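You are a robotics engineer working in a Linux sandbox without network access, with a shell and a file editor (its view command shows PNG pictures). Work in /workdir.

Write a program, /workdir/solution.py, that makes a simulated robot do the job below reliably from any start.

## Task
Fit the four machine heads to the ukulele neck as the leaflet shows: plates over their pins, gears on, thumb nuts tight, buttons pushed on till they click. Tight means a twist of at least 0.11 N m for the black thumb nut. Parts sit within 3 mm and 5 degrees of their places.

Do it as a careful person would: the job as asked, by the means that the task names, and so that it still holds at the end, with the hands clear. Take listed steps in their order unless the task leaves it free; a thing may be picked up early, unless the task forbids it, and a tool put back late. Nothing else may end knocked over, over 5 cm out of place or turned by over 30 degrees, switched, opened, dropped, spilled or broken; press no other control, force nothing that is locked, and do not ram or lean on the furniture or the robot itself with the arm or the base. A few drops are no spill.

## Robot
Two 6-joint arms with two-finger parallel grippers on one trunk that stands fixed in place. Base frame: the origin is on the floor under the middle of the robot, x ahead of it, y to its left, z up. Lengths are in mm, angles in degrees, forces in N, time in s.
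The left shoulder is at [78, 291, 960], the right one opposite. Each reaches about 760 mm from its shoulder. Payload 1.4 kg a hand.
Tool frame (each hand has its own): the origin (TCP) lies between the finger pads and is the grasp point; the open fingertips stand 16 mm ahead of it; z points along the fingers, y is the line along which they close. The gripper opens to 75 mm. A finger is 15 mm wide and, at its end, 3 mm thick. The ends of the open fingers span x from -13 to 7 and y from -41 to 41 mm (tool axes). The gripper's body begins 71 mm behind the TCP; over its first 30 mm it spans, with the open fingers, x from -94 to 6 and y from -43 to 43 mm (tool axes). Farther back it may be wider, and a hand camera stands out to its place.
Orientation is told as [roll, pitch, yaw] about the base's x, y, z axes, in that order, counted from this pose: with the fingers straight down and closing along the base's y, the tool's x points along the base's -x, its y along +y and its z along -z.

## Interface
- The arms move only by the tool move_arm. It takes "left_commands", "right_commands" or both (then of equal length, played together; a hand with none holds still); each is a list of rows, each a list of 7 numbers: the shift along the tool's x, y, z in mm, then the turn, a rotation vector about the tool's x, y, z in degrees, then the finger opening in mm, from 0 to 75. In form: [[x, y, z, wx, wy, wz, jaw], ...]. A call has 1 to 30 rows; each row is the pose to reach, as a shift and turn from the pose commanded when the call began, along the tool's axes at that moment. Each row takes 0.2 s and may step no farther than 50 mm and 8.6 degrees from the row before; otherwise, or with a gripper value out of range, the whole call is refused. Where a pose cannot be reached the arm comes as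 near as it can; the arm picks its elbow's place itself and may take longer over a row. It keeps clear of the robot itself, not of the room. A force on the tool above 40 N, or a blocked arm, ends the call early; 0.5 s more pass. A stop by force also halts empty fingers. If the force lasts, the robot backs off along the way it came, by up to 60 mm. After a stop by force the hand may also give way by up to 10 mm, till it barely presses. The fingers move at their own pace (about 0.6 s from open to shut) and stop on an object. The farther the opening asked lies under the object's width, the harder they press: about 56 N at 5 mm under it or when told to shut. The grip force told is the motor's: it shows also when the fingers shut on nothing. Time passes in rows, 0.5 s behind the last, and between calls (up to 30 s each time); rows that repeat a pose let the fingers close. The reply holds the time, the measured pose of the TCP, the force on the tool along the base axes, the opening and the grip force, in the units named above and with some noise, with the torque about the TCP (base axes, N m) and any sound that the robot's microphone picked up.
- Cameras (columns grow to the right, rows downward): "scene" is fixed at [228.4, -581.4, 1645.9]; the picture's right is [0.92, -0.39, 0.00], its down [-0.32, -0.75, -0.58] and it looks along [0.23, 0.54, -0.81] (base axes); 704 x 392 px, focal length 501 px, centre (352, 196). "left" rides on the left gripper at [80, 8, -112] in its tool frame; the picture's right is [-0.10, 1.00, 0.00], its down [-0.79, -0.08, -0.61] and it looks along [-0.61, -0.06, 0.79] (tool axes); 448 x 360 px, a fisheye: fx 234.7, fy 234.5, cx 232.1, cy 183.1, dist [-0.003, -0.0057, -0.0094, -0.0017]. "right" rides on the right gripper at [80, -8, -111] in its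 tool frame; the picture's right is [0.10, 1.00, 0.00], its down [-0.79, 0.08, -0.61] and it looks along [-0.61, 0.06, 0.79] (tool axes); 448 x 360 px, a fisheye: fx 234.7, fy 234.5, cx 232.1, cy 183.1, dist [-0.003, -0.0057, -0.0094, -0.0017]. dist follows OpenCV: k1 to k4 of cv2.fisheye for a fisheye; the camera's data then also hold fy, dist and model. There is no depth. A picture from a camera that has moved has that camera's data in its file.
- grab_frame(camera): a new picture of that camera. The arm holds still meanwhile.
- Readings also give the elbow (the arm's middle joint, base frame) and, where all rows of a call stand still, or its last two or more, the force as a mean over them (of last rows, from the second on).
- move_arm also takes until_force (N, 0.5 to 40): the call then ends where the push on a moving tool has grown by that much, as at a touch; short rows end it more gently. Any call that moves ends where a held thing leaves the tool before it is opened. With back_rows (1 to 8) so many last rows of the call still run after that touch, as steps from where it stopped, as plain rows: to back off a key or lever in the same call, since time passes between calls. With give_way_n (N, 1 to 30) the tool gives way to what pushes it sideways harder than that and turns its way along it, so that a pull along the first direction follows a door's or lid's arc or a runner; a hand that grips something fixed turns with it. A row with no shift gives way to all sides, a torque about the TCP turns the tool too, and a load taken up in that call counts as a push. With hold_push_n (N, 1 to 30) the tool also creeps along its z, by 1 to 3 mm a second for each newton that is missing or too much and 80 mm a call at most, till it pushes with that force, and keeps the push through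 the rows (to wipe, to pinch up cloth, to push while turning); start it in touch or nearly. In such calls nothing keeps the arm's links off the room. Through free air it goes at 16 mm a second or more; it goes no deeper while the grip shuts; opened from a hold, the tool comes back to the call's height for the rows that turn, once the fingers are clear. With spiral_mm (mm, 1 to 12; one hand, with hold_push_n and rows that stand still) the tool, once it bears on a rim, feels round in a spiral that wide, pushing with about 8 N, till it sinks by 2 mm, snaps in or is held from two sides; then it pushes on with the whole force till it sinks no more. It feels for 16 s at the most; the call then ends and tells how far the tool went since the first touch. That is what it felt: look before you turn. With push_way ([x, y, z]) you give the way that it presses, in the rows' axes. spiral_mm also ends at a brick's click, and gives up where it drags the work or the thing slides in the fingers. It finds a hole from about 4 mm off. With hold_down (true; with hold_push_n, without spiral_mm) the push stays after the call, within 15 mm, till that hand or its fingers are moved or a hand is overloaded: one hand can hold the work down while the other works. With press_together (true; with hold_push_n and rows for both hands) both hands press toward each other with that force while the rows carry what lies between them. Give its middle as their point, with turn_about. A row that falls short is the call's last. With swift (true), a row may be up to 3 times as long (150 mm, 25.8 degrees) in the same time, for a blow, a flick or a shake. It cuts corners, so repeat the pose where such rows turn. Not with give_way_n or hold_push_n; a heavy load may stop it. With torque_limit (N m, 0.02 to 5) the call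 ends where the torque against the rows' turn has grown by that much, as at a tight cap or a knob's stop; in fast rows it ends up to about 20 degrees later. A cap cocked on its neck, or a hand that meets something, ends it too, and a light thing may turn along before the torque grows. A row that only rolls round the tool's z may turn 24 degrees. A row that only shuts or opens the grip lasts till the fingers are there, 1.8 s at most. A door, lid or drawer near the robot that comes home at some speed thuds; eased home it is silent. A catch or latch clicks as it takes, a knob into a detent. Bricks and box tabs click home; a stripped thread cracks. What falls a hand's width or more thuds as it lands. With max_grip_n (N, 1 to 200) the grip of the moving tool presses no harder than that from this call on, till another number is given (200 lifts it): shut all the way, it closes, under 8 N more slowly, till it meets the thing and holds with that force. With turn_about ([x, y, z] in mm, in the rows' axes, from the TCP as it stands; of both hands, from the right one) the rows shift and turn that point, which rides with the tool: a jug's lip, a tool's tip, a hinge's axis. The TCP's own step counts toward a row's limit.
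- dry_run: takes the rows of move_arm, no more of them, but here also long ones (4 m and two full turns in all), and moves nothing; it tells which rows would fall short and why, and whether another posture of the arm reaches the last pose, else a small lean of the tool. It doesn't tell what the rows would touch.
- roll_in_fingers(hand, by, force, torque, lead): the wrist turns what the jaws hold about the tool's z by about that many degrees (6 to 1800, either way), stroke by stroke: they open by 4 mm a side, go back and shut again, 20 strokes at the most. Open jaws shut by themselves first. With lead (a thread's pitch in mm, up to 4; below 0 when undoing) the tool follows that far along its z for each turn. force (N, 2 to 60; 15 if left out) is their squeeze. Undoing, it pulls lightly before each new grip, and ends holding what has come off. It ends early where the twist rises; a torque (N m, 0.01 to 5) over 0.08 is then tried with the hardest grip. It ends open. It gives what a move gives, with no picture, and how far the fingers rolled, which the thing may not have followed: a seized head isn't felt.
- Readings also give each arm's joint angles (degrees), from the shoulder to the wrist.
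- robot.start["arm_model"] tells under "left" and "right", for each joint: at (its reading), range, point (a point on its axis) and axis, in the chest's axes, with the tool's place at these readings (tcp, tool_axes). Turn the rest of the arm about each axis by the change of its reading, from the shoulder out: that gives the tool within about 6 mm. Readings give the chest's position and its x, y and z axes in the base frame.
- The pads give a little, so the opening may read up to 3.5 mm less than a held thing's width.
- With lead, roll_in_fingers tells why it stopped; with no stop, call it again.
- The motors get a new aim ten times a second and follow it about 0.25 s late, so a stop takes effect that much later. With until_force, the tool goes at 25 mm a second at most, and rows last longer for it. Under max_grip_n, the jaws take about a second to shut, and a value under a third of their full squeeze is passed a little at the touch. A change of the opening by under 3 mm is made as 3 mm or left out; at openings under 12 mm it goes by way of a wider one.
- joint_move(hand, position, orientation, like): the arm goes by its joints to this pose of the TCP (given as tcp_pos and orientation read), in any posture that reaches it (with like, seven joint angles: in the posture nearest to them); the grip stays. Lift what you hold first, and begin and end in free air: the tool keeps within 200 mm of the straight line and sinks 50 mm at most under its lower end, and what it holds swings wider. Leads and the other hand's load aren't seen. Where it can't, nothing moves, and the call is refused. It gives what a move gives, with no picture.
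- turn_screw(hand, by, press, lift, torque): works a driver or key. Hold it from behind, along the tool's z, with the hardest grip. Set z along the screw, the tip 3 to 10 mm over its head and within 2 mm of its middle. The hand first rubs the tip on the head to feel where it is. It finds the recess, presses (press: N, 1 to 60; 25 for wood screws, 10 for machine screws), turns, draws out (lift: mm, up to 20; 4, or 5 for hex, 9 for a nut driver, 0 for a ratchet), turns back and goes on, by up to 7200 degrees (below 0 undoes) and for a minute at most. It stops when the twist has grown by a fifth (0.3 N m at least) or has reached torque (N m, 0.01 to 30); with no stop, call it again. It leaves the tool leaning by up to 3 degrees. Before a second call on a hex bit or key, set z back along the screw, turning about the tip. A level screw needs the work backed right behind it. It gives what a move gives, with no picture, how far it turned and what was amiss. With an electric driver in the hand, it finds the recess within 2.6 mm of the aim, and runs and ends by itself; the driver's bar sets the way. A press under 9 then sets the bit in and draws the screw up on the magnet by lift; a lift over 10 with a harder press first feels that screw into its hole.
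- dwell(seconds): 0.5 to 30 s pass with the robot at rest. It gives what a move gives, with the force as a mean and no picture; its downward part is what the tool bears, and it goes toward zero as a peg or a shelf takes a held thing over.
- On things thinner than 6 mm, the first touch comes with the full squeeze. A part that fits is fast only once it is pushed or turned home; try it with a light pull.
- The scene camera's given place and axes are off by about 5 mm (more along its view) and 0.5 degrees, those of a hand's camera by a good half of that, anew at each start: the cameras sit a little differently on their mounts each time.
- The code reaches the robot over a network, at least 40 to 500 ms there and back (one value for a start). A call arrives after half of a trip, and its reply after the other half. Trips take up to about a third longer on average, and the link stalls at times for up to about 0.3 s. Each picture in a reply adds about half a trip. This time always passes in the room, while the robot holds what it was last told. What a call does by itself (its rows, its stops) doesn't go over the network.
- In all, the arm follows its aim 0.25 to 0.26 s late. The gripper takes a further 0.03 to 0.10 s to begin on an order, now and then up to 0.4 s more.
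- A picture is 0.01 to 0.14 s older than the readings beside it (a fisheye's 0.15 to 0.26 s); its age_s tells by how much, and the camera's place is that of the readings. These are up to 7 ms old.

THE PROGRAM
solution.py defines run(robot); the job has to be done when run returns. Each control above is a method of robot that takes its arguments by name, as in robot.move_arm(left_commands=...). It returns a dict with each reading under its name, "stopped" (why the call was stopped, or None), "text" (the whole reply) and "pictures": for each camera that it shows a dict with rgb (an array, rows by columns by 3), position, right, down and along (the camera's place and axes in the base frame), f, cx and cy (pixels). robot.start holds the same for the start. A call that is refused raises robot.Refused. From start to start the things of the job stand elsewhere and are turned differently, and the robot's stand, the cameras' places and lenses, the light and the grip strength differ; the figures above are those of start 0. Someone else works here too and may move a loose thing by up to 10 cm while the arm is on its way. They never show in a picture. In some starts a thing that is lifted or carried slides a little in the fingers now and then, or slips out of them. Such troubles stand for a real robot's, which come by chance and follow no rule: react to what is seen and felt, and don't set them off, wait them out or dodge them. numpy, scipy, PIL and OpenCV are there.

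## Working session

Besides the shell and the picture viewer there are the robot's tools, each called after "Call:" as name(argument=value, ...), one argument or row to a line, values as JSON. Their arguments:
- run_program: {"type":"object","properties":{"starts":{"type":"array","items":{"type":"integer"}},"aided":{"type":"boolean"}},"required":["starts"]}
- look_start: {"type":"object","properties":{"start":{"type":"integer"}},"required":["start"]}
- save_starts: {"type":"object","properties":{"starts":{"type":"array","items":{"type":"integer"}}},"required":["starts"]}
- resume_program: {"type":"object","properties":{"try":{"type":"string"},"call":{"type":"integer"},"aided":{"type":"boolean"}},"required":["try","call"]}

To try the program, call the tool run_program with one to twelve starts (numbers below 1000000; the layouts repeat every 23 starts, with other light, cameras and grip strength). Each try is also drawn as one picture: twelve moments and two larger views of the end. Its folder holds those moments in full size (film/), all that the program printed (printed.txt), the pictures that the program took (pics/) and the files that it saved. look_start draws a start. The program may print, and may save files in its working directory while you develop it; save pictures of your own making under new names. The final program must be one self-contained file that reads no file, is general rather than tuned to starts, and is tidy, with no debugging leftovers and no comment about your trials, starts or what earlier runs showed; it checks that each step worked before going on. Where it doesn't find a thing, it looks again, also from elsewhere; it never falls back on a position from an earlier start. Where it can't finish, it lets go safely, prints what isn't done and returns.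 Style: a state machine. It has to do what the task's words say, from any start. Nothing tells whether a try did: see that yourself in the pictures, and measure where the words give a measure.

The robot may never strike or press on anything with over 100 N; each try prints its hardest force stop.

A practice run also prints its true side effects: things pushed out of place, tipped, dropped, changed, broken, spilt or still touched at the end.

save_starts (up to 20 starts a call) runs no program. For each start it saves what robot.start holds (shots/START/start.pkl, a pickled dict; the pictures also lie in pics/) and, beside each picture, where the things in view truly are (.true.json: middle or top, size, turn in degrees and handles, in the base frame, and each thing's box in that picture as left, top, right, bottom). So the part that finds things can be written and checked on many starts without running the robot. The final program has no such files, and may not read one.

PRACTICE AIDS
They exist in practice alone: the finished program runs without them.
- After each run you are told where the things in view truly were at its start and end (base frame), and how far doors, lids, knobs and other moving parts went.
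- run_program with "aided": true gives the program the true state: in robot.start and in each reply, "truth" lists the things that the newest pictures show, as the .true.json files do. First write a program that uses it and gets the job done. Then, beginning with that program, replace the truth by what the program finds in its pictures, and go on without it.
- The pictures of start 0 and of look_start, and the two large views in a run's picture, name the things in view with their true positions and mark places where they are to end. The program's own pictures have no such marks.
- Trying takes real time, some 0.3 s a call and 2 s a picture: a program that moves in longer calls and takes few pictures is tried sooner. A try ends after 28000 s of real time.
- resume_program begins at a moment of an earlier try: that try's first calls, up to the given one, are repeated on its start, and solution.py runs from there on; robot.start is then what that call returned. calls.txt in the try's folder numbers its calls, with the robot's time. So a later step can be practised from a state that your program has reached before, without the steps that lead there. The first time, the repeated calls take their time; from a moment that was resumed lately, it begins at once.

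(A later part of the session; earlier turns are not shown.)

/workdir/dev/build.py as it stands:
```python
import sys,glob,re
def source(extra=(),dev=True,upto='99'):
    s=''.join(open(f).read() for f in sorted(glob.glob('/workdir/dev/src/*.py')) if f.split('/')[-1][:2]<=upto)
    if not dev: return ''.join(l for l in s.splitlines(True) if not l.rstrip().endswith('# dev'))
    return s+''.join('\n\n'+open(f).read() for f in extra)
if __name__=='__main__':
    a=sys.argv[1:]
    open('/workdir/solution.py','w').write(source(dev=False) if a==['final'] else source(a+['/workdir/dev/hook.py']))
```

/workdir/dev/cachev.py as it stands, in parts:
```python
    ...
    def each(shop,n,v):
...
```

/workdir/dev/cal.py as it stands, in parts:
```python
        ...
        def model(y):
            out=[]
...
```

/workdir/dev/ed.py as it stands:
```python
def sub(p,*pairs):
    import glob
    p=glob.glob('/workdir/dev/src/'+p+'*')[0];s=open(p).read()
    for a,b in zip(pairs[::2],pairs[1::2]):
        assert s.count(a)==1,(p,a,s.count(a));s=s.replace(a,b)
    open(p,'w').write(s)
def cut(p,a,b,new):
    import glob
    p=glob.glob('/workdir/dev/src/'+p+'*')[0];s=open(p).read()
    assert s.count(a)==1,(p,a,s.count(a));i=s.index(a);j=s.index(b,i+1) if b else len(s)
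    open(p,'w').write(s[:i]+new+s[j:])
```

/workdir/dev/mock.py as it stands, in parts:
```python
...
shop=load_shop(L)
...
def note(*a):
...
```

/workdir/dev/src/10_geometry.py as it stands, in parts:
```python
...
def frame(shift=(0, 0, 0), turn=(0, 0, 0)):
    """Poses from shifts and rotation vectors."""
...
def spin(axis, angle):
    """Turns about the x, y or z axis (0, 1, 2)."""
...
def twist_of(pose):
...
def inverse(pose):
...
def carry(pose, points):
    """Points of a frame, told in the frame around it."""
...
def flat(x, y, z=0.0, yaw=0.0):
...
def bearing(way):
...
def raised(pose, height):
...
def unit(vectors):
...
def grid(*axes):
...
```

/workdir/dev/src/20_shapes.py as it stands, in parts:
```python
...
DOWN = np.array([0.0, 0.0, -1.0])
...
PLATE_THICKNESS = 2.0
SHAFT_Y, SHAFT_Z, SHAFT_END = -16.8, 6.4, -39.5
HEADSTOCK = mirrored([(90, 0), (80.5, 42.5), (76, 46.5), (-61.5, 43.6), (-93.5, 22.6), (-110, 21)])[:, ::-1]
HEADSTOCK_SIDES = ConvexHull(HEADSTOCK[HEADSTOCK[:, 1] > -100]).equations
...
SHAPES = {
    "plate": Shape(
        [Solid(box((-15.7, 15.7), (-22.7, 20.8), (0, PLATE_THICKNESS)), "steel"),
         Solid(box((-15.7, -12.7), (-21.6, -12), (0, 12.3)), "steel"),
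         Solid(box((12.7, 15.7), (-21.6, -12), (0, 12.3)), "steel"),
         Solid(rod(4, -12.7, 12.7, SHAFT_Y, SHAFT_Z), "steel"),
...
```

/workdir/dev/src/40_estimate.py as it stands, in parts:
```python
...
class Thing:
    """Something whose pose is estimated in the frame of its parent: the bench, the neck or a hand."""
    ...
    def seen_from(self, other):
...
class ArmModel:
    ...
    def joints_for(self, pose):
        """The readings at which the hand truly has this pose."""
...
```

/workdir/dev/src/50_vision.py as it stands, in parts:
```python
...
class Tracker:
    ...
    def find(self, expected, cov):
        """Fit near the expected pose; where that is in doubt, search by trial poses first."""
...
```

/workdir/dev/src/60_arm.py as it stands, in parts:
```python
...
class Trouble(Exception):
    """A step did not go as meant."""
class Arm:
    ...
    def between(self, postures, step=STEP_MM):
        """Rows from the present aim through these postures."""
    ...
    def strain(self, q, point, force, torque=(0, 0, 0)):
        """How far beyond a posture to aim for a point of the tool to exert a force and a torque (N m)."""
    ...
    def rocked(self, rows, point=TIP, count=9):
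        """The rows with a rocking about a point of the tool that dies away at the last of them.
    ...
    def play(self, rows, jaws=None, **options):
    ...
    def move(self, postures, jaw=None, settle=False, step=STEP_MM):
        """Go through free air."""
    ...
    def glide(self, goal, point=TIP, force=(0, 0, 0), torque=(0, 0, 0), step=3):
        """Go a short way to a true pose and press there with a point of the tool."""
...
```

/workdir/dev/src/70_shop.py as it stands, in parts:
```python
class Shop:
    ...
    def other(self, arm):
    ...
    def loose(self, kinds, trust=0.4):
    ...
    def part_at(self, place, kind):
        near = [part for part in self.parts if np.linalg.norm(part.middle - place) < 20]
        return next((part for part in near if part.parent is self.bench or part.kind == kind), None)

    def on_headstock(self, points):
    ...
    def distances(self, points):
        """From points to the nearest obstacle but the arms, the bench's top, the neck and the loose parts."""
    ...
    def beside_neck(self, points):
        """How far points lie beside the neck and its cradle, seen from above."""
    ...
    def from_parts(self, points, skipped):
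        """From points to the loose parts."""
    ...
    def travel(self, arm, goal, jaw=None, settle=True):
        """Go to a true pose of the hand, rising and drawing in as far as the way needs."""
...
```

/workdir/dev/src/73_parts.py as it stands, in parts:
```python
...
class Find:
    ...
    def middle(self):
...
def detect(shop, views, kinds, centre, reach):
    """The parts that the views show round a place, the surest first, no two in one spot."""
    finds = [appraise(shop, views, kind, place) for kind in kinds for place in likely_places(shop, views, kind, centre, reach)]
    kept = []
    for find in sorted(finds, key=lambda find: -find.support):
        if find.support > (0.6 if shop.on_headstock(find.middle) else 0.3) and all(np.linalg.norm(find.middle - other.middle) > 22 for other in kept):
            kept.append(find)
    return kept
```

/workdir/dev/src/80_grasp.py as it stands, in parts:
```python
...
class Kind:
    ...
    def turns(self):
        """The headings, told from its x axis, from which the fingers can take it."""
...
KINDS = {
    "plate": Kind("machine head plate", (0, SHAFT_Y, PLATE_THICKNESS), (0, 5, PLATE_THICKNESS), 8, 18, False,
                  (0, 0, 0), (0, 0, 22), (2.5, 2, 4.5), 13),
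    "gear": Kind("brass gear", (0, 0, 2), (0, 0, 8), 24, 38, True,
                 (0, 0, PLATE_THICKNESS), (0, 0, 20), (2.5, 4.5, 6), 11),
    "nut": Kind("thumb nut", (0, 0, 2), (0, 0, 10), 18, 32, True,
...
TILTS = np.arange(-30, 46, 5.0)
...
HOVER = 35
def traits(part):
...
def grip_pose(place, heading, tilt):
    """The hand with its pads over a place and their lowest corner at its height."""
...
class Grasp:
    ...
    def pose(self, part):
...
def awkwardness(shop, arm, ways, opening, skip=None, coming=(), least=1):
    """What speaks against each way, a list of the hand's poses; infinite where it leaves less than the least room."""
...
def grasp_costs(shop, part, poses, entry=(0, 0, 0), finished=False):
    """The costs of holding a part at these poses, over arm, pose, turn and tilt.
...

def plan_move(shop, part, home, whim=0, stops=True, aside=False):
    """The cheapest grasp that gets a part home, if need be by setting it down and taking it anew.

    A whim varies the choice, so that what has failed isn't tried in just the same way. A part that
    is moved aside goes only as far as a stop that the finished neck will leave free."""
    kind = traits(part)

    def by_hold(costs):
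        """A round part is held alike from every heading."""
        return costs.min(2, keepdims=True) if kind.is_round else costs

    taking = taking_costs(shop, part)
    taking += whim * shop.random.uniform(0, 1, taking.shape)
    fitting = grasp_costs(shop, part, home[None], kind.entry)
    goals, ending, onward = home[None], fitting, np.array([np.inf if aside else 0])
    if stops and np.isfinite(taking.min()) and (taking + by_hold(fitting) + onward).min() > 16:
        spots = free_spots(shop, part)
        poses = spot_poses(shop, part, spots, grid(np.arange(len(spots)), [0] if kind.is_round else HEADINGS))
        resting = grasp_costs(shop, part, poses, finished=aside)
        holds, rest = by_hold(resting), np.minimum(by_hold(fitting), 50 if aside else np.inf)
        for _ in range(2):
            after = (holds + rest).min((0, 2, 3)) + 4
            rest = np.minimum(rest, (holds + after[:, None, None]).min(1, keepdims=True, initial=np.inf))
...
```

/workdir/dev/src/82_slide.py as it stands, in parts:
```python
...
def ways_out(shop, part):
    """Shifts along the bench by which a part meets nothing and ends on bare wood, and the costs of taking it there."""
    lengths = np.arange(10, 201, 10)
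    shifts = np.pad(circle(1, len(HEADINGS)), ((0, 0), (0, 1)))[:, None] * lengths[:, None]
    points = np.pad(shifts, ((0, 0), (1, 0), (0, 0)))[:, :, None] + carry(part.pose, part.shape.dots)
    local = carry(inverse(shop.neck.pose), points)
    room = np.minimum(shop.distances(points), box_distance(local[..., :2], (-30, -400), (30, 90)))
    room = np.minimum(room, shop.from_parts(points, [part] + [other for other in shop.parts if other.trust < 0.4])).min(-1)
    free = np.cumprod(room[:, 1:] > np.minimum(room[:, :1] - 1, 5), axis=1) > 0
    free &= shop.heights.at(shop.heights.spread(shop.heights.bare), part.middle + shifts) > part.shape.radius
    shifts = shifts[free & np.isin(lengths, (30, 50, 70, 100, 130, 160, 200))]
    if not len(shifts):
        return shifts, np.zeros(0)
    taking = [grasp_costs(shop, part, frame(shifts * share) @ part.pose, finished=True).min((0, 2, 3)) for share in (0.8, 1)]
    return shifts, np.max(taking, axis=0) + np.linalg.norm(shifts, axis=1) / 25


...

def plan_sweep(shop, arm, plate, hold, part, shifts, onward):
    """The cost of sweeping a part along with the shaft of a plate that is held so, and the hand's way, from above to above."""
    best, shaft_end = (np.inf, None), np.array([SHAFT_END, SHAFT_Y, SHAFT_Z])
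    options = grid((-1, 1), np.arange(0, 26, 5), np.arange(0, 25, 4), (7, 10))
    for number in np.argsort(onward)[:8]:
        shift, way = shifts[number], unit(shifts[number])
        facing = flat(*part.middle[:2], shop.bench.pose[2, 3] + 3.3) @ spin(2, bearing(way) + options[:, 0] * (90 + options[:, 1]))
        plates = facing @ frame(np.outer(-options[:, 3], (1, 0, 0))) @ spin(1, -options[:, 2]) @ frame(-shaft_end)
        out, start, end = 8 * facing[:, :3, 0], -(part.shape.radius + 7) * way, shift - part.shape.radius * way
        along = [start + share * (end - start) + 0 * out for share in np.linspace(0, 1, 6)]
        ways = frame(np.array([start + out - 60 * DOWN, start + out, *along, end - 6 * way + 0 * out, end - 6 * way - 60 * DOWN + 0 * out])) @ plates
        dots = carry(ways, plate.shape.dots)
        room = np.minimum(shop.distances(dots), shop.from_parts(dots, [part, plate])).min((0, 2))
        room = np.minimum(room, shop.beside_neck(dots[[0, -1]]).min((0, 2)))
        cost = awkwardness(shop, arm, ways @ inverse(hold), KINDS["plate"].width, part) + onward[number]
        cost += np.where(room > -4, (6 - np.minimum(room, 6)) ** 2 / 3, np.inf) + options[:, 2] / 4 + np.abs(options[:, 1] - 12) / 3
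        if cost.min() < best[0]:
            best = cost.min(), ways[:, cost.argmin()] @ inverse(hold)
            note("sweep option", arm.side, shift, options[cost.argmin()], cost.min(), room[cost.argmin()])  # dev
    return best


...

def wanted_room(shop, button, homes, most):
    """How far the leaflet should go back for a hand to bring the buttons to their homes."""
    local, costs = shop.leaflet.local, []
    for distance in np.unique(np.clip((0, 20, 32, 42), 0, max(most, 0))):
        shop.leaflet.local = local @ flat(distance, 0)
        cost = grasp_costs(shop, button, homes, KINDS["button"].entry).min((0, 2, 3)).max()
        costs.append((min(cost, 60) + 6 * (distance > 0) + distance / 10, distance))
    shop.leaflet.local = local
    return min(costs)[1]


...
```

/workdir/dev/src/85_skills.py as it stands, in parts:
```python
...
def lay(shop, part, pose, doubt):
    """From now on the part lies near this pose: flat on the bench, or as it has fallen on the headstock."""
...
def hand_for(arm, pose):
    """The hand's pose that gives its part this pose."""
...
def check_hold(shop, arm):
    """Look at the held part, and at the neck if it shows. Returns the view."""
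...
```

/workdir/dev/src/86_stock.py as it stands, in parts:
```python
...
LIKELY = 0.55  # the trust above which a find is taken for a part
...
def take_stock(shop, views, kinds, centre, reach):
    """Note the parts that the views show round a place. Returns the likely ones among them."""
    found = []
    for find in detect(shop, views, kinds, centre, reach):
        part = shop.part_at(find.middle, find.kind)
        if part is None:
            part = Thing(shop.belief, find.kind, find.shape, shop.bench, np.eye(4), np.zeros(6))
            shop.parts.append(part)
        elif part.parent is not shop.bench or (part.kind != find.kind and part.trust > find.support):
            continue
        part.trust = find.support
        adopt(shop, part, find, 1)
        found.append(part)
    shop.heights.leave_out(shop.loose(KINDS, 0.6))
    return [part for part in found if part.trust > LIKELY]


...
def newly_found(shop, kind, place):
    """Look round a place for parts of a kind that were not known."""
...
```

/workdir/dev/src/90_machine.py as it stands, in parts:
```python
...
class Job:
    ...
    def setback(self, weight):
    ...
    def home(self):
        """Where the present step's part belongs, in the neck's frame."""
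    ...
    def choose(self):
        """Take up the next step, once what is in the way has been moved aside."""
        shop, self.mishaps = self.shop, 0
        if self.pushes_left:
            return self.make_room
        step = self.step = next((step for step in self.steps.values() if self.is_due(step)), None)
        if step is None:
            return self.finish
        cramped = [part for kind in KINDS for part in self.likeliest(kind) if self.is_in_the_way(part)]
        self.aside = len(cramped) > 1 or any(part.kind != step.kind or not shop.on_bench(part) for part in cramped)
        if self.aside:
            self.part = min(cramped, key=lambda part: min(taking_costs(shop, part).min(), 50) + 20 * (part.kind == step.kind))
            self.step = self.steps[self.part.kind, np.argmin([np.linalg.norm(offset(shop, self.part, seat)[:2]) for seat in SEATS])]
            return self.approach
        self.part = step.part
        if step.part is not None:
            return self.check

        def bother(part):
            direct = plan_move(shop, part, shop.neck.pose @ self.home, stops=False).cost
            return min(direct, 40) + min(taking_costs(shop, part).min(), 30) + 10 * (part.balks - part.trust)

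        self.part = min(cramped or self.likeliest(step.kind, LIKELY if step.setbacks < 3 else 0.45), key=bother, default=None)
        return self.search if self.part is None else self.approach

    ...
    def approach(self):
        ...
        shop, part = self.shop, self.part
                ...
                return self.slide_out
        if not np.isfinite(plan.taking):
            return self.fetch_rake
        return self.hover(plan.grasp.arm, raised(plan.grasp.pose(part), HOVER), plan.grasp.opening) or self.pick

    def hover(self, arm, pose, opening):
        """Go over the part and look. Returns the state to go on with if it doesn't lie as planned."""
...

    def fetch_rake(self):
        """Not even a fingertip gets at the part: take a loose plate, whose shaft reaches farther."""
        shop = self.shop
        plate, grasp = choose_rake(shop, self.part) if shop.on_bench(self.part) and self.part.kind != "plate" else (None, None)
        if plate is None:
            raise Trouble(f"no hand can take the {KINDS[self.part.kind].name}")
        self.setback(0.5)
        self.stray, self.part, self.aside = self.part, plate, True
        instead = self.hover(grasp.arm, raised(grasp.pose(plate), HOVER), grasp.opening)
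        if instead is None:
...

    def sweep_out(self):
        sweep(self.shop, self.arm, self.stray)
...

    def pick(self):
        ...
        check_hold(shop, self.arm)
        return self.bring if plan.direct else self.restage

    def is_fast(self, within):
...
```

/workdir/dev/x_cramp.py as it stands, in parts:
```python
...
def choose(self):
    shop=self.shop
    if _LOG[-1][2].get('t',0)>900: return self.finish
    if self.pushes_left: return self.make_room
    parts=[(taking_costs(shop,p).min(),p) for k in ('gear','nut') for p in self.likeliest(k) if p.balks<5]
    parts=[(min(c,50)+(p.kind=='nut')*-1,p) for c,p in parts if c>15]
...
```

```bash
cd /workdir && python3 - <<'E'
import sys;sys.path.insert(0,'dev')
from ed import *
cut('82','def plan_sweep(','def wanted_room(','''def sweeps(shop, part):
    """A plate's ways, from above to above, on which its shaft's end sweeps a part out, and what speaks against each."""
    shifts, onward = ways_out(shop, part)
    if not np.isfinite(onward.min(initial=np.inf)):
        raise Trouble(f"there is no way out for the {KINDS[part.kind].name}")
    numbers, sides, pitches = grid(np.argsort(onward)[:4], (-90, 90), np.arange(10, 46, 5)).T
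    shifts, onward = shifts[numbers.astype(int)], onward[numbers.astype(int)]
    facing = flat(*part.middle[:2], shop.bench.pose[2, 3] + 2) @ spin(2, bearing(shifts) + sides)
    plates = facing @ flat(-8, 0) @ spin(1, -pitches) @ frame(-SHAFT_TIP)
    out, back = 10 * facing[:, :3, 0], -(part.shape.radius + 7) * unit(shifts)
    stops = [back + out - 45 * DOWN, back + out, *np.linspace(back, back + shifts + 6 * unit(shifts), 6)]
    ways = frame(np.array(stops + [stop + shifts for stop in stops[1::-1]])) @ plates
    dots = carry(ways, SHAPES["plate"].dots)
    room = np.minimum(shop.distances(dots), shop.from_parts(dots, [part])).min((0, 2))
    room = np.minimum(room, shop.beside_neck(dots[[0, -1]]).min((0, 2)))
    return ways, onward + np.where(room > -2, (6 - np.minimum(room, 6)) ** 2 / 3, np.inf) + pitches / 8


def plan_rake(shop, part):
    """How to take a loose plate so that it can sweep a part out, and which one."""
    (ways, costs), kind = sweeps(shop, part), KINDS["plate"]
    hands = grip_pose(kind.pinch, kind.turns[:, None], TILTS)
    using = np.array([(awkwardness(shop, arm, ways[:, :, None, None] @ hands, kind.width, part, least=-1).T + costs).min(-1).T for arm in shop.arms])
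    plans = [(plan_move(shop, plate, plate.pose, int(plate.balks), fitting=using[:, None]), plate) for plate in shop.loose(["plate"], LIKELY)]
    plans = [(plan, plate) for plan, plate in plans if np.isfinite(plan.cost)]
    if not plans:
        raise Trouble(f"nothing gets at the {KINDS[part.kind].name}")
    return min(plans, key=lambda pair: pair[0].cost)


def sweep(shop, arm, part):
    """Sweep a part out from under the headstock's edge with the shaft of the held plate."""
    ways, costs = sweeps(shop, part)
    costs += awkwardness(shop, arm, hand_for(arm, ways), KINDS["plate"].width, part, least=-2)
    if not np.isfinite(costs.min()):
        raise Trouble(f"the plate's shaft does not get at the {KINDS[part.kind].name}")
    way = ways[:, costs.argmin()]
    shop.travel(arm, hand_for(arm, way[0]))
    check_hold(shop, arm)
    hands, point = hand_for(arm, way), carry(arm.held.seen_from(arm.model), SHAFT_TIP)
    for hand in hands[1:3]:
        arm.glide(hand, point, step=5)
        note("sweep at", twist_of(inverse(hand) @ arm.pose), arm.force)  # dev
    rows = arm.between(arm.model.joints_for(hands[3:-2]), 5)
    arm.play(arm.rocked([row + arm.strain(row, point, DOWN) for row in rows], point))
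    note("swept to", twist_of(inverse(hands[-3]) @ arm.pose), arm.force)  # dev
    arm.move(arm.model.joints_for(hands[-2:]), step=8)
    lay(shop, part, way[-1] @ inverse(way[0]) @ part.pose, 2)


''')
sub('20','''SHAFT_Y, SHAFT_Z, SHAFT_END = -16.8, 6.4, -39.5
''','''SHAFT_END, SHAFT_Y, SHAFT_Z = SHAFT_TIP = np.array([-39.5, -16.8, 6.4])
''')
sub('80','def plan_move(shop, part, home, whim=0, stops=True, aside=False):','def plan_move(shop, part, home, whim=0, stops=True, aside=False, fitting=None):',
'''    is moved aside goes only as far as a stop that the finished neck will leave free."""''','''    is moved aside goes only as far as a stop that the finished neck will leave free. For one that
    is to serve as a tool, fitting tells what speaks against each hold."""''',
'''    fitting = grasp_costs(shop, part, home[None], kind.entry)
''','''    if fitting is None:
        fitting = grasp_costs(shop, part, home[None], kind.entry)
''')
cut('90','    def fetch_rake(self):','    def sweep_out(','''    def fetch_rake(self):
        """Not even a fingertip gets at the part: take a loose plate, whose shaft reaches farther."""
        self.plan, plate = plan_rake(self.shop, self.part)
        self.setback(0.4)
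        self.stray, self.part, self.aside, grasp = self.part, plate, True, self.plan.grasp
        note("RAKE", plate.middle, grasp.arm.side, grasp.turn, grasp.tilt, self.plan.direct, self.plan.cost)  # dev
        return self.hover(grasp.arm, raised(grasp.pose(plate), HOVER), grasp.opening) or self.pick

''')
sub('90','''        if not np.isfinite(plan.taking):
            return self.fetch_rake
''','''            if not np.isfinite(plan.taking) and traits(part).is_round:
                return self.fetch_rake
        if not np.isfinite(plan.taking):
            raise Trouble(f"no hand can take the {KINDS[part.kind].name}")
''','''        return self.bring if plan.direct else self.restage
''','''        if not plan.direct:
            return self.restage
        return self.bring if self.stray is None else self.sweep_out
''','''        shop, self.mishaps = self.shop, 0
''','''        shop, self.mishaps, self.stray = self.shop, 0, None
''')
E
cat dev/mock.py; grep -n "def hand_for" -A3 dev/src/85*
```

```text
"state machine on a kinematic fake robot with stubbed vision: catches slips of the pen and planning dead ends"
import lib,sys,random
from lib import *
L=int(sys.argv[1]);P=float(sys.argv[2]) if len(sys.argv)>2 else 0;verbose=len(sys.argv)>3
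rnd=random.Random(L)
shop=load_shop(L)
if L==0:
    for k,xy in (('gear',(593,-110)),('nut',(597,26))):
        p=Thing(shop.belief,k,SHAPES[k],shop.bench,flat(*xy),np.zeros(6));p.trust=.8;shop.parts.append(p)
real=[p for k in KINDS for p in sorted(shop.loose([k]),key=lambda p:-p.trust)[:4]]
class Fake:
    class Refused(Exception): pass
    def __init__(s): s.start=shop.robot.start;s.r={k:v for k,v in s.start.items() if k!='pictures'};s.r['stopped']=None;s.rows=0;s.pose={a:read_pose(s.start,a) for a in SIDES};s.strokes=0
    def move_arm(s,**k):
        side='left' if 'left_commands' in k else 'right';rows=np.array(k[side+'_commands']);s.rows+=len(rows)+4
        s.pose[side]=p=s.pose[side]@twisted(rows[-1,:6]);r=dict(s.r)
        r[side+'_tcp_pos']=p[:3,3];r[side+'_orientation']=Rotation.from_matrix((p@spin(1,-180))[:3,:3]).as_euler('xyz',degrees=True)
        r[side+'_finger_gap']=max(rows[-1,6],KINDS[job.part.kind].width-1.5) if job.part is not None and STATE not in('slide_out','make_room') else rows[-1,6]
        r[side+'_wrist_torque']=[0,0,.3 if STATE=='tighten' or job.turner and job.turner.turned>2200 else 0];r['heard']='snap';r[side+'_force']=[0,0,2.];r['stopped']='force' if rnd.random()<P/25 else None
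        if r['stopped'] and rnd.random()<.3: r[side+'_finger_gap']=0
        s.r=r;return r
robot=Fake();shop.robot=robot
for a in shop.arms: a.robot=robot
job=Job.__new__(Job);lib.Shop=lambda r:shop;Job.__init__(job,robot)
STATE=''
def note(*a):
    global STATE
    if a[0]=='STATE': STATE=a[1]
    if a[0]=='PLAN': print(f'{a[1]}{a[2]}',a[3][:2].round().astype(int),f'{a[4][0]}{a[6]:.0f}{"" if a[7] else "via"}:{a[8]:.0f}/{a[9]:.0f}',end=' | ' if not verbose else '\n',flush=True)
    elif a[0] in('SLIDE','LEAFLET','PUSH AT'): print(a[0],*[np.round(x) if x is not None else x for x in a[1:]],end=' | ')
    elif a[0]=='shaft gap': print('S',end=' ')
    elif verbose and a[0]=='STATE': print(' >',a[1])
lib.note=note
class V: anchored=True
lib.survey=lambda s:None;lib.take_stock=lambda *a:[]
type(shop).look=lambda s,arm:V()
type(shop).measure=lambda s,*a,**k:rnd.random()>P
type(shop).shows=lambda s,*a:True
type(shop).note_touch=lambda *a:None
lib.confirm=lambda s,v,p,d=1:rnd.random()>P
def look_round(s,kinds,c,reach,enough):
    found=[p for p in s.loose(kinds,.5)];enough(found);return found
lib.look_round=look_round
def sight(s):
    s.nut.local=s.seat@frame((0,0,10+max(6-s.turned/360,0)));s.plate.put(shop.neck,s.seat@spin(2,3*(s.pauses==0)),ON_PIN)
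NutTurner.sight=sight
lib.Heights=lambda s:s.heights
ButtonPusher.is_captive=(lambda f:lambda s:f(s) or True)(ButtonPusher.is_captive)
Arm.strain=lambda s,*a:np.zeros(6)
t=time.time();print('LAYOUT',L);job.run();print(f'sim {robot.rows*.2:.0f} cpu {time.time()-t:.0f}')
37:def hand_for(arm, pose):
38-    """The hand's pose that gives its part this pose."""
39-    return pose @ inverse(arm.held.seen_from(arm.model))
40-
```

```bash
cd /workdir && python3 - <<'E'
import sys;sys.path.insert(0,'dev')
from ed import *
sub('82','''    hands = grip_pose(kind.pinch, kind.turns[:, None], TILTS)
    using = np.array([(awkwardness(shop, arm, ways[:, :, None, None] @ hands, kind.width, part, least=-1).T + costs).min(-1).T for arm in shop.arms])
''','''    hands = ways[:, None, None] @ grip_pose(kind.pinch, kind.turns[:, None], TILTS)[:, :, None]
    using = np.array([awkwardness(shop, arm, hands, kind.width, part, least=-1) + costs for arm in shop.arms]).min(-1)
''')
E
sed -i "s/elif a\[0\] in('SLIDE','LEAFLET','PUSH AT')/elif a[0]=='RAKE': print(*a,end=' | ')\n    elif a[0] in('SLIDE','LEAFLET','PUSH AT')/" dev/mock.py
sed -i "s/(('gear',(593,-110)),('nut',(597,26)))/(('gear',(595,-108)),('nut',(592,35)))/" dev/mock.py
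python3 dev/build.py >/dev/null; time python3 dev/mock.py 0 | cut -c1-2500
```

```text
LAYOUT 0
buttonaside [465  74] r40via:19/6 | plateaside [454  -1] r35via:20/5 | gearaside [ 595 -108] r22via:32/32 | SLIDE 22.0 [ 15. -26.   0.] [0. 0. 0.] | gearaside [ 610 -134] r25via:32/15 | nutaside [592  35] l-30:inf/inf | SLIDE inf None None | RAKE [342.   -30.   741.44] left 0.0 5.0 True 29.17057335359573 | plate0 [412 -91] l25:8/4 | plate1 [ 390 -167] r20:8/3 | plate2 [ 458 -233] r20via:20/3 | plate2 [348 -36] l20:9/3 | plate3 [396 216] l10via:21/2 | plate3 [405 -30] l30:12/4 | gear0 [422 146] l15:6/3 | gear1 [312  37] r20:8/3 | gear2 [667 248] l35:12/5 | gear3 [321  87] r35:12/4 | nut0 [600 203] l20:6/3 | S nut1 [564 142] l20:8/4 | S nut2 [507 121] l40:11/6 | S search: no thumb nut is to be seen
search: no thumb nut is to be seen
search: no thumb nut is to be seen
button0 [470 194] l10:5/2 | button1 [371  42] r10:5/2 | button2 [411  87] l35:10/5 | Not done: thumb nut 4, tuning button 4
sim 1776 cpu 80
real	1m20.340s
user	1m17.764s
sys	0m1.981s
```

```bash
cd /workdir && python3 - <<'E'
s=open('dev/mock.py').read()
s=s.replace("lib.look_round=look_round\n","lib.look_round=look_round\ndef newly_found(s,kind,place):\n    back=[p for p in real if p not in s.parts and p.kind==kind];s.parts+=back;return back\nlib.newly_found=newly_found\n")
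open('dev/mock.py','w').write(s)
s=open('dev/x_cramp.py').read()
s=s.replace("    shop=self.shop\n    if _LOG","    shop=self.shop;self.stray=None\n    if _LOG").replace("for k in ('gear','nut')","for k in ('nut',)").replace(">900",">1100")
open('dev/x_sweep.py','w').write(s)
E
python3 dev/mock.py 0 | cut -c1-2500; python3 dev/build.py dev/x_sweep.py
```

```text
LAYOUT 0
buttonaside [465  74] r40via:19/6 | plateaside [454  -1] r35via:20/5 | gearaside [ 595 -108] r22via:32/32 | SLIDE 22.0 [ 15. -26.   0.] [0. 0. 0.] | gearaside [ 610 -134] r25via:32/15 | nutaside [592  35] l-30:inf/inf | SLIDE inf None None | RAKE [342.   -30.   741.44] left 0.0 5.0 True 29.17057335359573 | plate0 [412 -91] l25:8/4 | plate1 [ 390 -167] r20:8/3 | plate2 [ 458 -233] r20via:20/3 | plate2 [348 -36] l20:9/3 | plate3 [396 216] l10via:21/2 | plate3 [405 -30] l30:12/4 | gear0 [422 146] l15:6/3 | gear1 [312  37] r20:8/3 | gear2 [667 248] l35:12/5 | gear3 [321  87] r35:12/4 | nut0 [600 203] l20:7/4 | S nut1 [564 142] l20:8/4 | S nut2 [507 121] l40:11/6 | S nut3 [592 165] l30:8/4 | S button0 [470 194] l10:5/2 | button1 [371  42] r10:5/2 | button2 [411  87] l35:10/5 | button3 [365 121] l10via:20/2 | button3 [327 -15] r45:12/5 | All four machine heads are fitted.
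sim 2207 cpu 93
```

Call:
run_program(
  starts=[69,92,115,138],
  aided=true,
)

```text
start 69: the program ran to its end; ended at 369 s after 107 calls; force stops 0; side effects: none; picture: runs/033_start69/film.png
truly, at the start (base frame, mm): machine head middle [460.0, -7.0, 746.0], turned -80.0 degrees; machine head middle [416.0, -94.0, 746.0], turned -85.0 degrees; brass gear middle [430.0, 139.0, 744.0], turned 40.0 degrees; machine head middle [391.0, -170.0, 746.0], turned -99.0 degrees; brass gear middle [319.0, 34.0, 744.0], turned -169.0 degrees; machine head middle [460.0, -239.0, 746.0], turned -95.0 degrees; brass gear middle [681.0, 237.0, 744.0], turned 16.0 degrees; tuning button middle [480.0, 186.0, 744.0], turned -77.0 degrees; black thumb nut middle [612.0, 193.0, 745.0], turned -126.0 degrees; tuning button middle [373.0, 116.0, 744.0], turned -91.0 degrees; black thumb nut middle [574.0, 134.0, 745.0], turned -55.0 degrees; tuning button middle [473.0, 68.0, 744.0], turned -105.0 degrees; black thumb nut middle [515.0, 114.0, 745.0], turned -21.0 degrees; tuning button middle [377.0, 37.0, 744.0], turned -64.0 degrees; lamp jewel middle [402.0, 280.0, 751.0], turned -90.0 degrees; amplifier knob middle [454.0, 280.0, 748.0], turned -110.0 degrees
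truly, at the end (base frame, mm): machine head middle [460.0, -7.0, 746.0], turned -80.0 degrees; machine head middle [359.0, -131.0, 746.0], turned -99.0 degrees; brass gear middle [430.0, 139.0, 744.0], turned 40.0 degrees; machine head middle [405.0, 212.0, 746.0], turned -76.0 degrees; brass gear middle [319.0, 34.0, 744.0], turned -169.0 degrees; machine head middle [460.0, -239.0, 746.0], turned -95.0 degrees; brass gear middle [681.0, 237.0, 744.0], turned 16.0 degrees; black thumb nut middle [596.0, 126.0, 745.0], turned 22.0 degrees; tuning button middle [480.0, 186.0, 744.0], turned -77.0 degrees; black thumb nut middle [612.0, 193.0, 745.0], turned -126.0 degrees; tuning button middle [373.0, 116.0, 744.0], turned -91.0 degrees; black thumb nut middle [574.0, 134.0, 745.0], turned -55.0 degrees; tuning button middle [473.0, 68.0, 744.0], turned -105.0 degrees; black thumb nut middle [515.0, 114.0, 745.0], turned -21.0 degrees; tuning button middle [377.0, 37.0, 744.0], turned -64.0 degrees; fuse cap middle [402.0, 338.0, 749.0], turned -90.0 degrees
Not done: machine head plate 1, machine head plate 2, machine head plate 3, machine head plate 4, brass gear 1, brass gear 2, brass gear 3, brass gear 4, thumb nut 1, thumb nut 2, thumb nut 3, thumb nut 4, tuning button 1, tuning button 2, tuning button 3, tuning button 4
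cpu 153

start 92: the program ran to its end; ended at 610 s after 156 calls; force stops 0; side effects: none; picture: runs/033_start92/film.png
truly, at the start (base frame, mm): machine head middle [460.0, -7.0, 746.0], turned -80.0 degrees; brass gear middle [596.0, -118.0, 744.0], turned 20.0 degrees; machine head middle [416.0, -94.0, 746.0], turned -85.0 degrees; brass gear middle [430.0, 139.0, 744.0], turned 40.0 degrees; machine head middle [391.0, -170.0, 746.0], turned -99.0 degrees; brass gear middle [319.0, 33.0, 744.0], turned -169.0 degrees; machine head middle [460.0, -239.0, 746.0], turned -95.0 degrees; brass gear middle [682.0, 237.0, 744.0], turned 16.0 degrees; tuning button middle [480.0, 186.0, 744.0], turned -77.0 degrees; black thumb nut middle [612.0, 193.0, 745.0], turned -126.0 degrees; tuning button middle [373.0, 116.0, 744.0], turned -91.0 degrees; black thumb nut middle [574.0, 133.0, 745.0], turned -55.0 degrees; tuning button middle [473.0, 68.0, 744.0], turned -105.0 degrees; black thumb nut middle [515.0, 114.0, 745.0], turned -21.0 degrees; tuning button middle [377.0, 37.0, 744.0], turned -64.0 degrees; lamp jewel middle [402.0, 280.0, 751.0], turned -90.0 degrees
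truly, at the end (base frame, mm): machine head middle [460.0, -7.0, 746.0], turned -80.0 degrees; brass gear middle [596.0, -118.0, 744.0], turned 20.0 degrees; machine head middle [404.0, 210.0, 746.0], turned -77.0 degrees; brass gear middle [430.0, 139.0, 744.0], turned 40.0 degrees; machine head middle [391.0, -170.0, 746.0], turned -99.0 degrees; brass gear middle [319.0, 33.0, 744.0], turned -169.0 degrees; machine head middle [460.0, -239.0, 746.0], turned -95.0 degrees; brass gear middle [682.0, 237.0, 744.0], turned 16.0 degrees; black thumb nut middle [593.0, 122.0, 745.0], turned -26.0 degrees; tuning button middle [480.0, 186.0, 744.0], turned -77.0 degrees; black thumb nut middle [612.0, 193.0, 745.0], turned -126.0 degrees; tuning button middle [373.0, 116.0, 744.0], turned -91.0 degrees; black thumb nut middle [574.0, 133.0, 745.0], turned -55.0 degrees; tuning button middle [473.0, 68.0, 744.0], turned -105.0 degrees; black thumb nut middle [515.0, 114.0, 745.0], turned -21.0 degrees; tuning button middle [377.0, 37.0, 744.0], turned -64.0 degrees
Not done: machine head plate 1, machine head plate 2, machine head plate 3, machine head plate 4, brass gear 1, brass gear 2, brass gear 3, brass gear 4, thumb nut 1, thumb nut 2, thumb nut 3, thumb nut 4, tuning button 1, tuning button 2, tuning button 3, tuning button 4
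cpu 183

start 115: the program ran to its end; ended at 427 s after 116 calls; force stops 0; side effects: none; picture: runs/033_start115/film.png
truly, at the start (base frame, mm): machine head middle [460.0, -7.0, 746.0], turned -80.0 degrees; machine head middle [416.0, -94.0, 746.0], turned -85.0 degrees; brass gear middle [430.0, 139.0, 744.0], turned 40.0 degrees; machine head middle [391.0, -170.0, 746.0], turned -99.0 degrees; brass gear middle [319.0, 33.0, 744.0], turned -169.0 degrees; machine head middle [460.0, -239.0, 746.0], turned -95.0 degrees; brass gear middle [682.0, 237.0, 744.0], turned 16.0 degrees; black thumb nut middle [597.0, 26.0, 745.0], turned -1.0 degrees; tuning button middle [480.0, 186.0, 744.0], turned -77.0 degrees; black thumb nut middle [612.0, 193.0, 745.0], turned -126.0 degrees; tuning button middle [373.0, 116.0, 744.0], turned -91.0 degrees; black thumb nut middle [574.0, 133.0, 745.0], turned -55.0 degrees; tuning button middle [473.0, 68.0, 744.0], turned -105.0 degrees; black thumb nut middle [515.0, 114.0, 745.0], turned -21.0 degrees; tuning button middle [377.0, 37.0, 744.0], turned -64.0 degrees; lamp jewel middle [402.0, 280.0, 751.0], turned -90.0 degrees
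truly, at the end (base frame, mm): machine head middle [460.0, -7.0, 746.0], turned -80.0 degrees; machine head middle [401.0, 212.0, 746.0], turned -76.0 degrees; brass gear middle [430.0, 139.0, 744.0], turned 40.0 degrees; machine head middle [391.0, -170.0, 746.0], turned -99.0 degrees; brass gear middle [319.0, 33.0, 744.0], turned -169.0 degrees; machine head middle [460.0, -239.0, 746.0], turned -95.0 degrees; brass gear middle [682.0, 237.0, 744.0], turned 16.0 degrees; black thumb nut middle [597.0, 153.0, 745.0], turned -24.0 degrees; tuning button middle [480.0, 186.0, 744.0], turned -77.0 degrees; black thumb nut middle [612.0, 193.0, 745.0], turned -126.0 degrees; tuning button middle [373.0, 116.0, 744.0], turned -91.0 degrees; black thumb nut middle [574.0, 133.0, 745.0], turned -55.0 degrees; tuning button middle [473.0, 68.0, 744.0], turned -105.0 degrees; black thumb nut middle [515.0, 114.0, 745.0], turned -21.0 degrees; tuning button middle [377.0, 37.0, 744.0], turned -64.0 degrees; fuse cap middle [402.0, 338.0, 749.0], turned -90.0 degrees
Not done: machine head plate 1, machine head plate 2, machine head plate 3, machine head plate 4, brass gear 1, brass gear 2, brass gear 3, brass gear 4, thumb nut 1, thumb nut 2, thumb nut 3, thumb nut 4, tuning button 1, tuning button 2, tuning button 3, tuning button 4
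cpu 151

start 138: the program ran to its end; ended at 391 s after 107 calls; force stops 0; side effects: none; picture: runs/033_start138/film.png
truly, at the start (base frame, mm): machine head middle [460.0, -7.0, 746.0], turned -80.0 degrees; brass gear middle [596.0, -118.0, 744.0], turned 20.0 degrees; machine head middle [416.0, -94.0, 746.0], turned -85.0 degrees; brass gear middle [430.0, 139.0, 744.0], turned 40.0 degrees; machine head middle [391.0, -170.0, 746.0], turned -99.0 degrees; brass gear middle [319.0, 33.0, 744.0], turned -169.0 degrees; machine head middle [460.0, -239.0, 746.0], turned -95.0 degrees; brass gear middle [682.0, 237.0, 744.0], turned 16.0 degrees; tuning button middle [480.0, 186.0, 744.0], turned -77.0 degrees; black thumb nut middle [612.0, 193.0, 745.0], turned -126.0 degrees; tuning button middle [373.0, 116.0, 744.0], turned -91.0 degrees; black thumb nut middle [574.0, 133.0, 745.0], turned -55.0 degrees; tuning button middle [473.0, 68.0, 744.0], turned -105.0 degrees; black thumb nut middle [515.0, 114.0, 745.0], turned -21.0 degrees; tuning button middle [377.0, 37.0, 744.0], turned -64.0 degrees; lamp jewel middle [402.0, 280.0, 751.0], turned -90.0 degrees
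truly, at the end (base frame, mm): machine head middle [460.0, -7.0, 746.0], turned -80.0 degrees; brass gear middle [596.0, -118.0, 744.0], turned 20.0 degrees; machine head middle [404.0, 210.0, 746.0], turned -77.0 degrees; brass gear middle [430.0, 139.0, 744.0], turned 40.0 degrees; machine head middle [391.0, -170.0, 746.0], turned -99.0 degrees; brass gear middle [319.0, 33.0, 744.0], turned -169.0 degrees; machine head middle [460.0, -239.0, 746.0], turned -95.0 degrees; brass gear middle [682.0, 237.0, 744.0], turned 16.0 degrees; black thumb nut middle [597.0, 123.0, 745.0], turned 20.0 degrees; tuning button middle [480.0, 186.0, 744.0], turned -77.0 degrees; black thumb nut middle [612.0, 193.0, 745.0], turned -126.0 degrees; tuning button middle [373.0, 116.0, 744.0], turned -91.0 degrees; black thumb nut middle [574.0, 133.0, 745.0], turned -55.0 degrees; tuning button middle [473.0, 68.0, 744.0], turned -105.0 degrees; black thumb nut middle [515.0, 114.0, 745.0], turned -21.0 degrees; tuning button middle [377.0, 37.0, 744.0], turned -64.0 degrees
Not done: machine head plate 1, machine head plate 2, machine head plate 3, machine head plate 4, brass gear 1, brass gear 2, brass gear 3, brass gear 4, thumb nut 1, thumb nut 2, thumb nut 3, thumb nut 4, tuning button 1, tuning button 2, tuning button 3, tuning button 4
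cpu 150
```

```bash
cd /workdir && cp -r dev/src bak/src_033 && for s in 69 92 115 138; do echo == $s; grep -E "PLAN|RAKE|sweep|swept|FOUND|TROUBLE|SLIDE" runs/033_start$s/notes.txt | cut -c1-260; done
```

```text
== 69
[56 t=161] PLAN nut aside [593.29  33.72 741.69] left 0.0 -30.0 True inf inf [518.    49.89 796.49] 0 0
[56 t=161] SLIDE inf None None
[56 t=161] RAKE [ 388.   -170.95  742.84] right 0.0 10.0 False 41.21
[70 t=231] PLAN nut aside [593.29  33.72 740.85] left 0.0 -30.0 True inf inf [517.87  46.72 795.65] 0 0
[70 t=231] SLIDE inf None None
[70 t=231] RAKE [344.46 -27.62 742.  ] left 0.0 10.0 True 32.0
[80 t=286] STATE sweep_out
[83 t=298] sweep at [ 0.3  -0.18  0.04  0.05  0.09  0.07] [-1.7  0.1 -0.9]
[84 t=302] sweep at [ 1.47  1.59  0.3  -0.18  0.35  0.05] [ 1.1 -1.8  0.2]
[86 t=310] swept to [ 3.42 -1.53 -0.82  0.1   0.73  0.08] [0.9 0.6 0.7]
[106 t=363] FOUND ('nut', 1.0, 589.0, 131.0) ('nut', 0.95, 603.0, 199.0) ('nut', 0.93, 567.0, 139.0) ('nut', 0.91, 508.0, 118.0)
== 92
[70 t=251] FOUND ('plate', 0.84, 455.0, -2.0) ('plate', 0.75, 411.0, -91.0)
[83 t=302] FOUND ('plate', 0.8, 456.0, 0.0) ('plate', 0.74, 413.0, -89.0)
[104 t=380] FOUND ('plate', 0.9, 455.0, -1.0) ('plate', 0.87, 413.0, -90.0) ('plate', 0.78, 749.0, 383.0) ('plate', 0.77, 390.0, -168.0) ('plate', 0.73, 460.0, -235.0)
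[104 t=380] PLAN nut aside [591.5   35.37 740.55] left 0.0 -30.0 True inf inf [517.    52.41 795.35] 0 0
[104 t=380] SLIDE inf None None
[104 t=380] RAKE [413.03 -90.21 741.7 ] right 0.0 10.0 False 45.25
[119 t=456] PLAN nut aside [591.5   35.37 741.72] left 0.0 -30.0 True inf inf [517.03  51.8  796.46] 0 0
[119 t=456] SLIDE inf None None
[119 t=456] RAKE [350.25 -39.27 742.87] left 0.0 10.0 True 33.67
[129 t=514] STATE sweep_out
[132 t=528] sweep at [ 1.1   0.28 -0.61 -0.11  0.2   0.07] [-1.   1.8  0.2]
[133 t=532] sweep at [-1.32  1.9   0.59 -0.27 -0.34 -0.13] [0.2 0.8 0.3]
[135 t=540] swept to [ 1.7  -0.67 -0.47  0.03  0.44  0.16] [0.2 0.  1.4]
[155 t=604] FOUND ('nut', 1.0, 584.0, 133.0) ('nut', 0.99, 601.0, 205.0) ('nut', 0.92, 507.0, 123.0) ('nut', 0.89, 565.0, 144.0)
== 115
[72 t=238] FOUND ('nut', 1.0, 565.0, 144.0) ('nut', 0.93, 506.0, 124.0) ('nut', 0.93, 593.0, 36.0)
[72 t=238] PLAN nut aside [593.45  36.22 740.81] left 0.0 -30.0 True inf inf [518.25  52.08 795.6 ] 0 0
[72 t=238] SLIDE inf None None
[72 t=238] RAKE [413.05 -89.07 741.96] right 0.0 10.0 False 39.4
[87 t=306] PLAN nut aside [593.45  36.22 740.12] left 0.0 -30.0 True inf inf [517.99  51.39 794.95] 0 0
[87 t=306] SLIDE inf None None
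[87 t=306] RAKE [341.92 -33.43 741.27] left 0.0 5.0 True 29.84
[97 t=360] STATE sweep_out
[100 t=373] sweep at [ 0.9  -0.14 -0.09 -0.06  0.33  0.17] [ 1.  -0.5  0.1]
[101 t=376] sweep at [ 0.36  0.1   0.31  0.04 -0.01  0.16] [ 0.3 -0.2 -0.6]
[103 t=385] swept to [ 4.02  0.37 -0.97 -0.07  0.94  0.14] [-0.3  0.   0.3]
[115 t=420] FOUND ('nut', 1.0, 604.0, 205.0) ('nut', 1.0, 590.0, 165.0) ('nut', 0.97, 567.0, 144.0) ('nut', 0.94, 509.0, 124.0)
== 138
[55 t=165] PLAN nut aside [592.27  36.14 743.32] left 0.0 -30.0 True inf inf [516.55  51.38 798.12] 0 0
[55 t=165] SLIDE inf None None
[55 t=165] RAKE [412.55 -90.72 744.47] right 0.0 10.0 False 37.95
[69 t=238] PLAN nut aside [592.27  36.14 742.52] left 0.0 -30.0 True inf inf [516.73  50.44 797.34] 0 0
[69 t=238] SLIDE inf None None
[69 t=238] RAKE [346.91 -36.04 743.67] left 0.0 5.0 True 30.24
[79 t=294] STATE sweep_out
[82 t=308] sweep at [ 1.28  0.27  0.36 -0.    0.16  0.13] [0.2 0.4 0.6]
[83 t=312] sweep at [ 0.62  0.42  0.8  -0.04  0.12  0.13] [ 0.8 -0.7  0.5]
[85 t=320] swept to [ 3.35 -0.85  0.29  0.04  0.63  0.21] [-2.4  0.7  1.4]
[106 t=385] FOUND ('nut', 0.98, 603.0, 204.0) ('nut', 0.97, 590.0, 134.0) ('nut', 0.95, 508.0, 122.0) ('nut', 0.92, 567.0, 143.0)
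```

```bash
cd /workdir && python3 - <<'E'
import sys;sys.path.insert(0,'dev')
from ed import *
sub('82','''    shifts = shifts[free & np.isin(lengths, (30, 50, 70, 100, 130, 160, 200))]
''','''    free &= np.isin(lengths, (30, 50, 70, 100, 130, 160, 200))
    shifts, room = shifts[free], room[:, 1:][free]
''','''np.linalg.norm(shifts, axis=1) / 25
''','''np.linalg.norm(shifts, axis=1) / 25 + np.maximum(14 - room, 0) / 2
''')
sub('73','''        if find.support > (0.6 if shop.on_headstock(find.middle) else 0.3) and all(np.linalg.norm(find.middle - other.middle) > 22 for other in kept):
''','''        apart = all(np.linalg.norm(find.middle - other.middle) > (16 if find.kind == other.kind == "nut" else 22) for other in kept)
        if apart and find.support > (0.6 if shop.on_headstock(find.middle) else 0.3):
''')
sub('70','''        near = [part for part in self.parts if np.linalg.norm(part.middle - place) < 20]
        return next((part for part in near if part.parent is self.bench or part.kind == kind), None)
''','''        distances = {part: np.linalg.norm(part.middle - place) for part in self.parts if part.parent is self.bench or part.kind == kind}
        return min((part for part in distances if distances[part] < 20), key=distances.get, default=None)
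''')
sub('86','''        if part is None:
            part = Thing(''','''        if part is None or part in found:
            part = Thing(''')
E
cat dev/src/40_estimate.py | sed -n 1,75p; ls runs | grep -E "^0(2[5-9]|3)" | awk -F'_start' '{print $1, $2, "L" $2%23}' | tr '\n' ';'
```

```text
# ---------------------------------------------------------------------------------- estimation

class Filter:
    """A Kalman filter over named blocks. A pose is any function of a batch of states."""

    def __init__(self):
        self.mean, self.cov, self.blocks = np.zeros(0), np.zeros((0, 0)), {}

    def reset(self, name, sigma):
        """Give a block, new or old, the mean zero and its own doubt."""
        if name not in self.blocks:
            self.blocks[name] = slice(len(self.mean), len(self.mean) + len(sigma))
            self.mean, self.cov = np.pad(self.mean, (0, len(sigma))), np.pad(self.cov, (0, len(sigma)))
        self.fade(name, np.zeros(len(sigma)), sigma)

    def fade(self, name, keep, sigma):
        block = self.blocks[name]
        self.mean[block] *= keep
        self.cov[block] *= keep[:, None]
        self.cov[:, block] *= keep
        self.loosen(name, np.sqrt(1 - keep ** 2) * sigma)

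    def loosen(self, name, sigma):
        block = self.blocks[name]
        self.cov[block, block] += np.diag(np.square(sigma))

    def tie(self, name, slope):
        """Replace a block by a linear function of the state's error."""
        block = self.blocks[name]
        change = np.eye(len(self.mean))
        change[block] = slope
        self.cov = change @ self.cov @ change.T
        self.mean[block] = 0

    def linearise(self, function, state=None):
        """A pose and the slope of its own twist over the state."""
        state = self.mean if state is None else state
        poses = function(state + np.vstack([0 * state, 1e-3 * np.eye(len(state))]))
        return poses[0], twist_of(inverse(poses[0]) @ poses[1:]).T / 1e-3

    def update(self, function, seen, information, pull):
        """Take in a cost of t'(information)t + 2 pull't on the twist t from the seen pose."""
        state = self.mean
        for _ in range(3):
            pose, slope = self.linearise(function, state)
            off = twist_of(inverse(seen) @ pose) + slope @ (self.mean - state)
            cross = self.cov @ slope.T
            gain = cross @ inverse(np.eye(6) + information @ slope @ cross)
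            state = self.mean - gain @ (information @ off + pull)
        cov = self.cov - gain @ information @ cross.T
        self.mean, self.cov = state, (cov + cov.T) / 2


class Thing:
    """Something whose pose is estimated in the frame of its parent: the bench, the neck or a hand."""

    def __init__(self, belief, kind, shape, parent, local, sigma):
        self.belief, self.kind, self.shape = belief, kind, shape
        self.trust, self.is_shy, self.balks = 1.0, False, 0
        self.put(parent, local, sigma)

    def put(self, parent, local, sigma):
        self.parent, self.local = parent, local
        self.belief.reset(self, sigma)

    def hand_over(self, parent):
        local, slope = self.belief.linearise(lambda x: inverse(parent.poses(x)) @ self.poses(x))
        self.parent, self.local = parent, local
        self.belief.tie(self, slope)

    def poses(self, x):
        own = self.local @ twisted(x[..., self.belief.blocks[self]])
        return own if self.parent is None else self.parent.poses(x) @ own
025 10 L10;025 3 L3;025 7 L7;026 14 L14;026 20 L20;026 21 L21;026 3 L3;027 0 L0;027 13 L13;027 2 L2;027 6 L6;028 25 L2;028 29 L6;028 30 L7;028 33 L10;029 23 L0;029 31 L8;029 37 L14;029 41 L18;030 46 L0;030 51 L5;030 56 L10;030 58 L12;031 28 L5;031 35 L12;031 43 L20;031 54 L8;032 66 L20;032 74 L5;032 89 L20;032 97 L5;033 115 L0;033 138 L0;033 69 L0;033 92 L0;
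```

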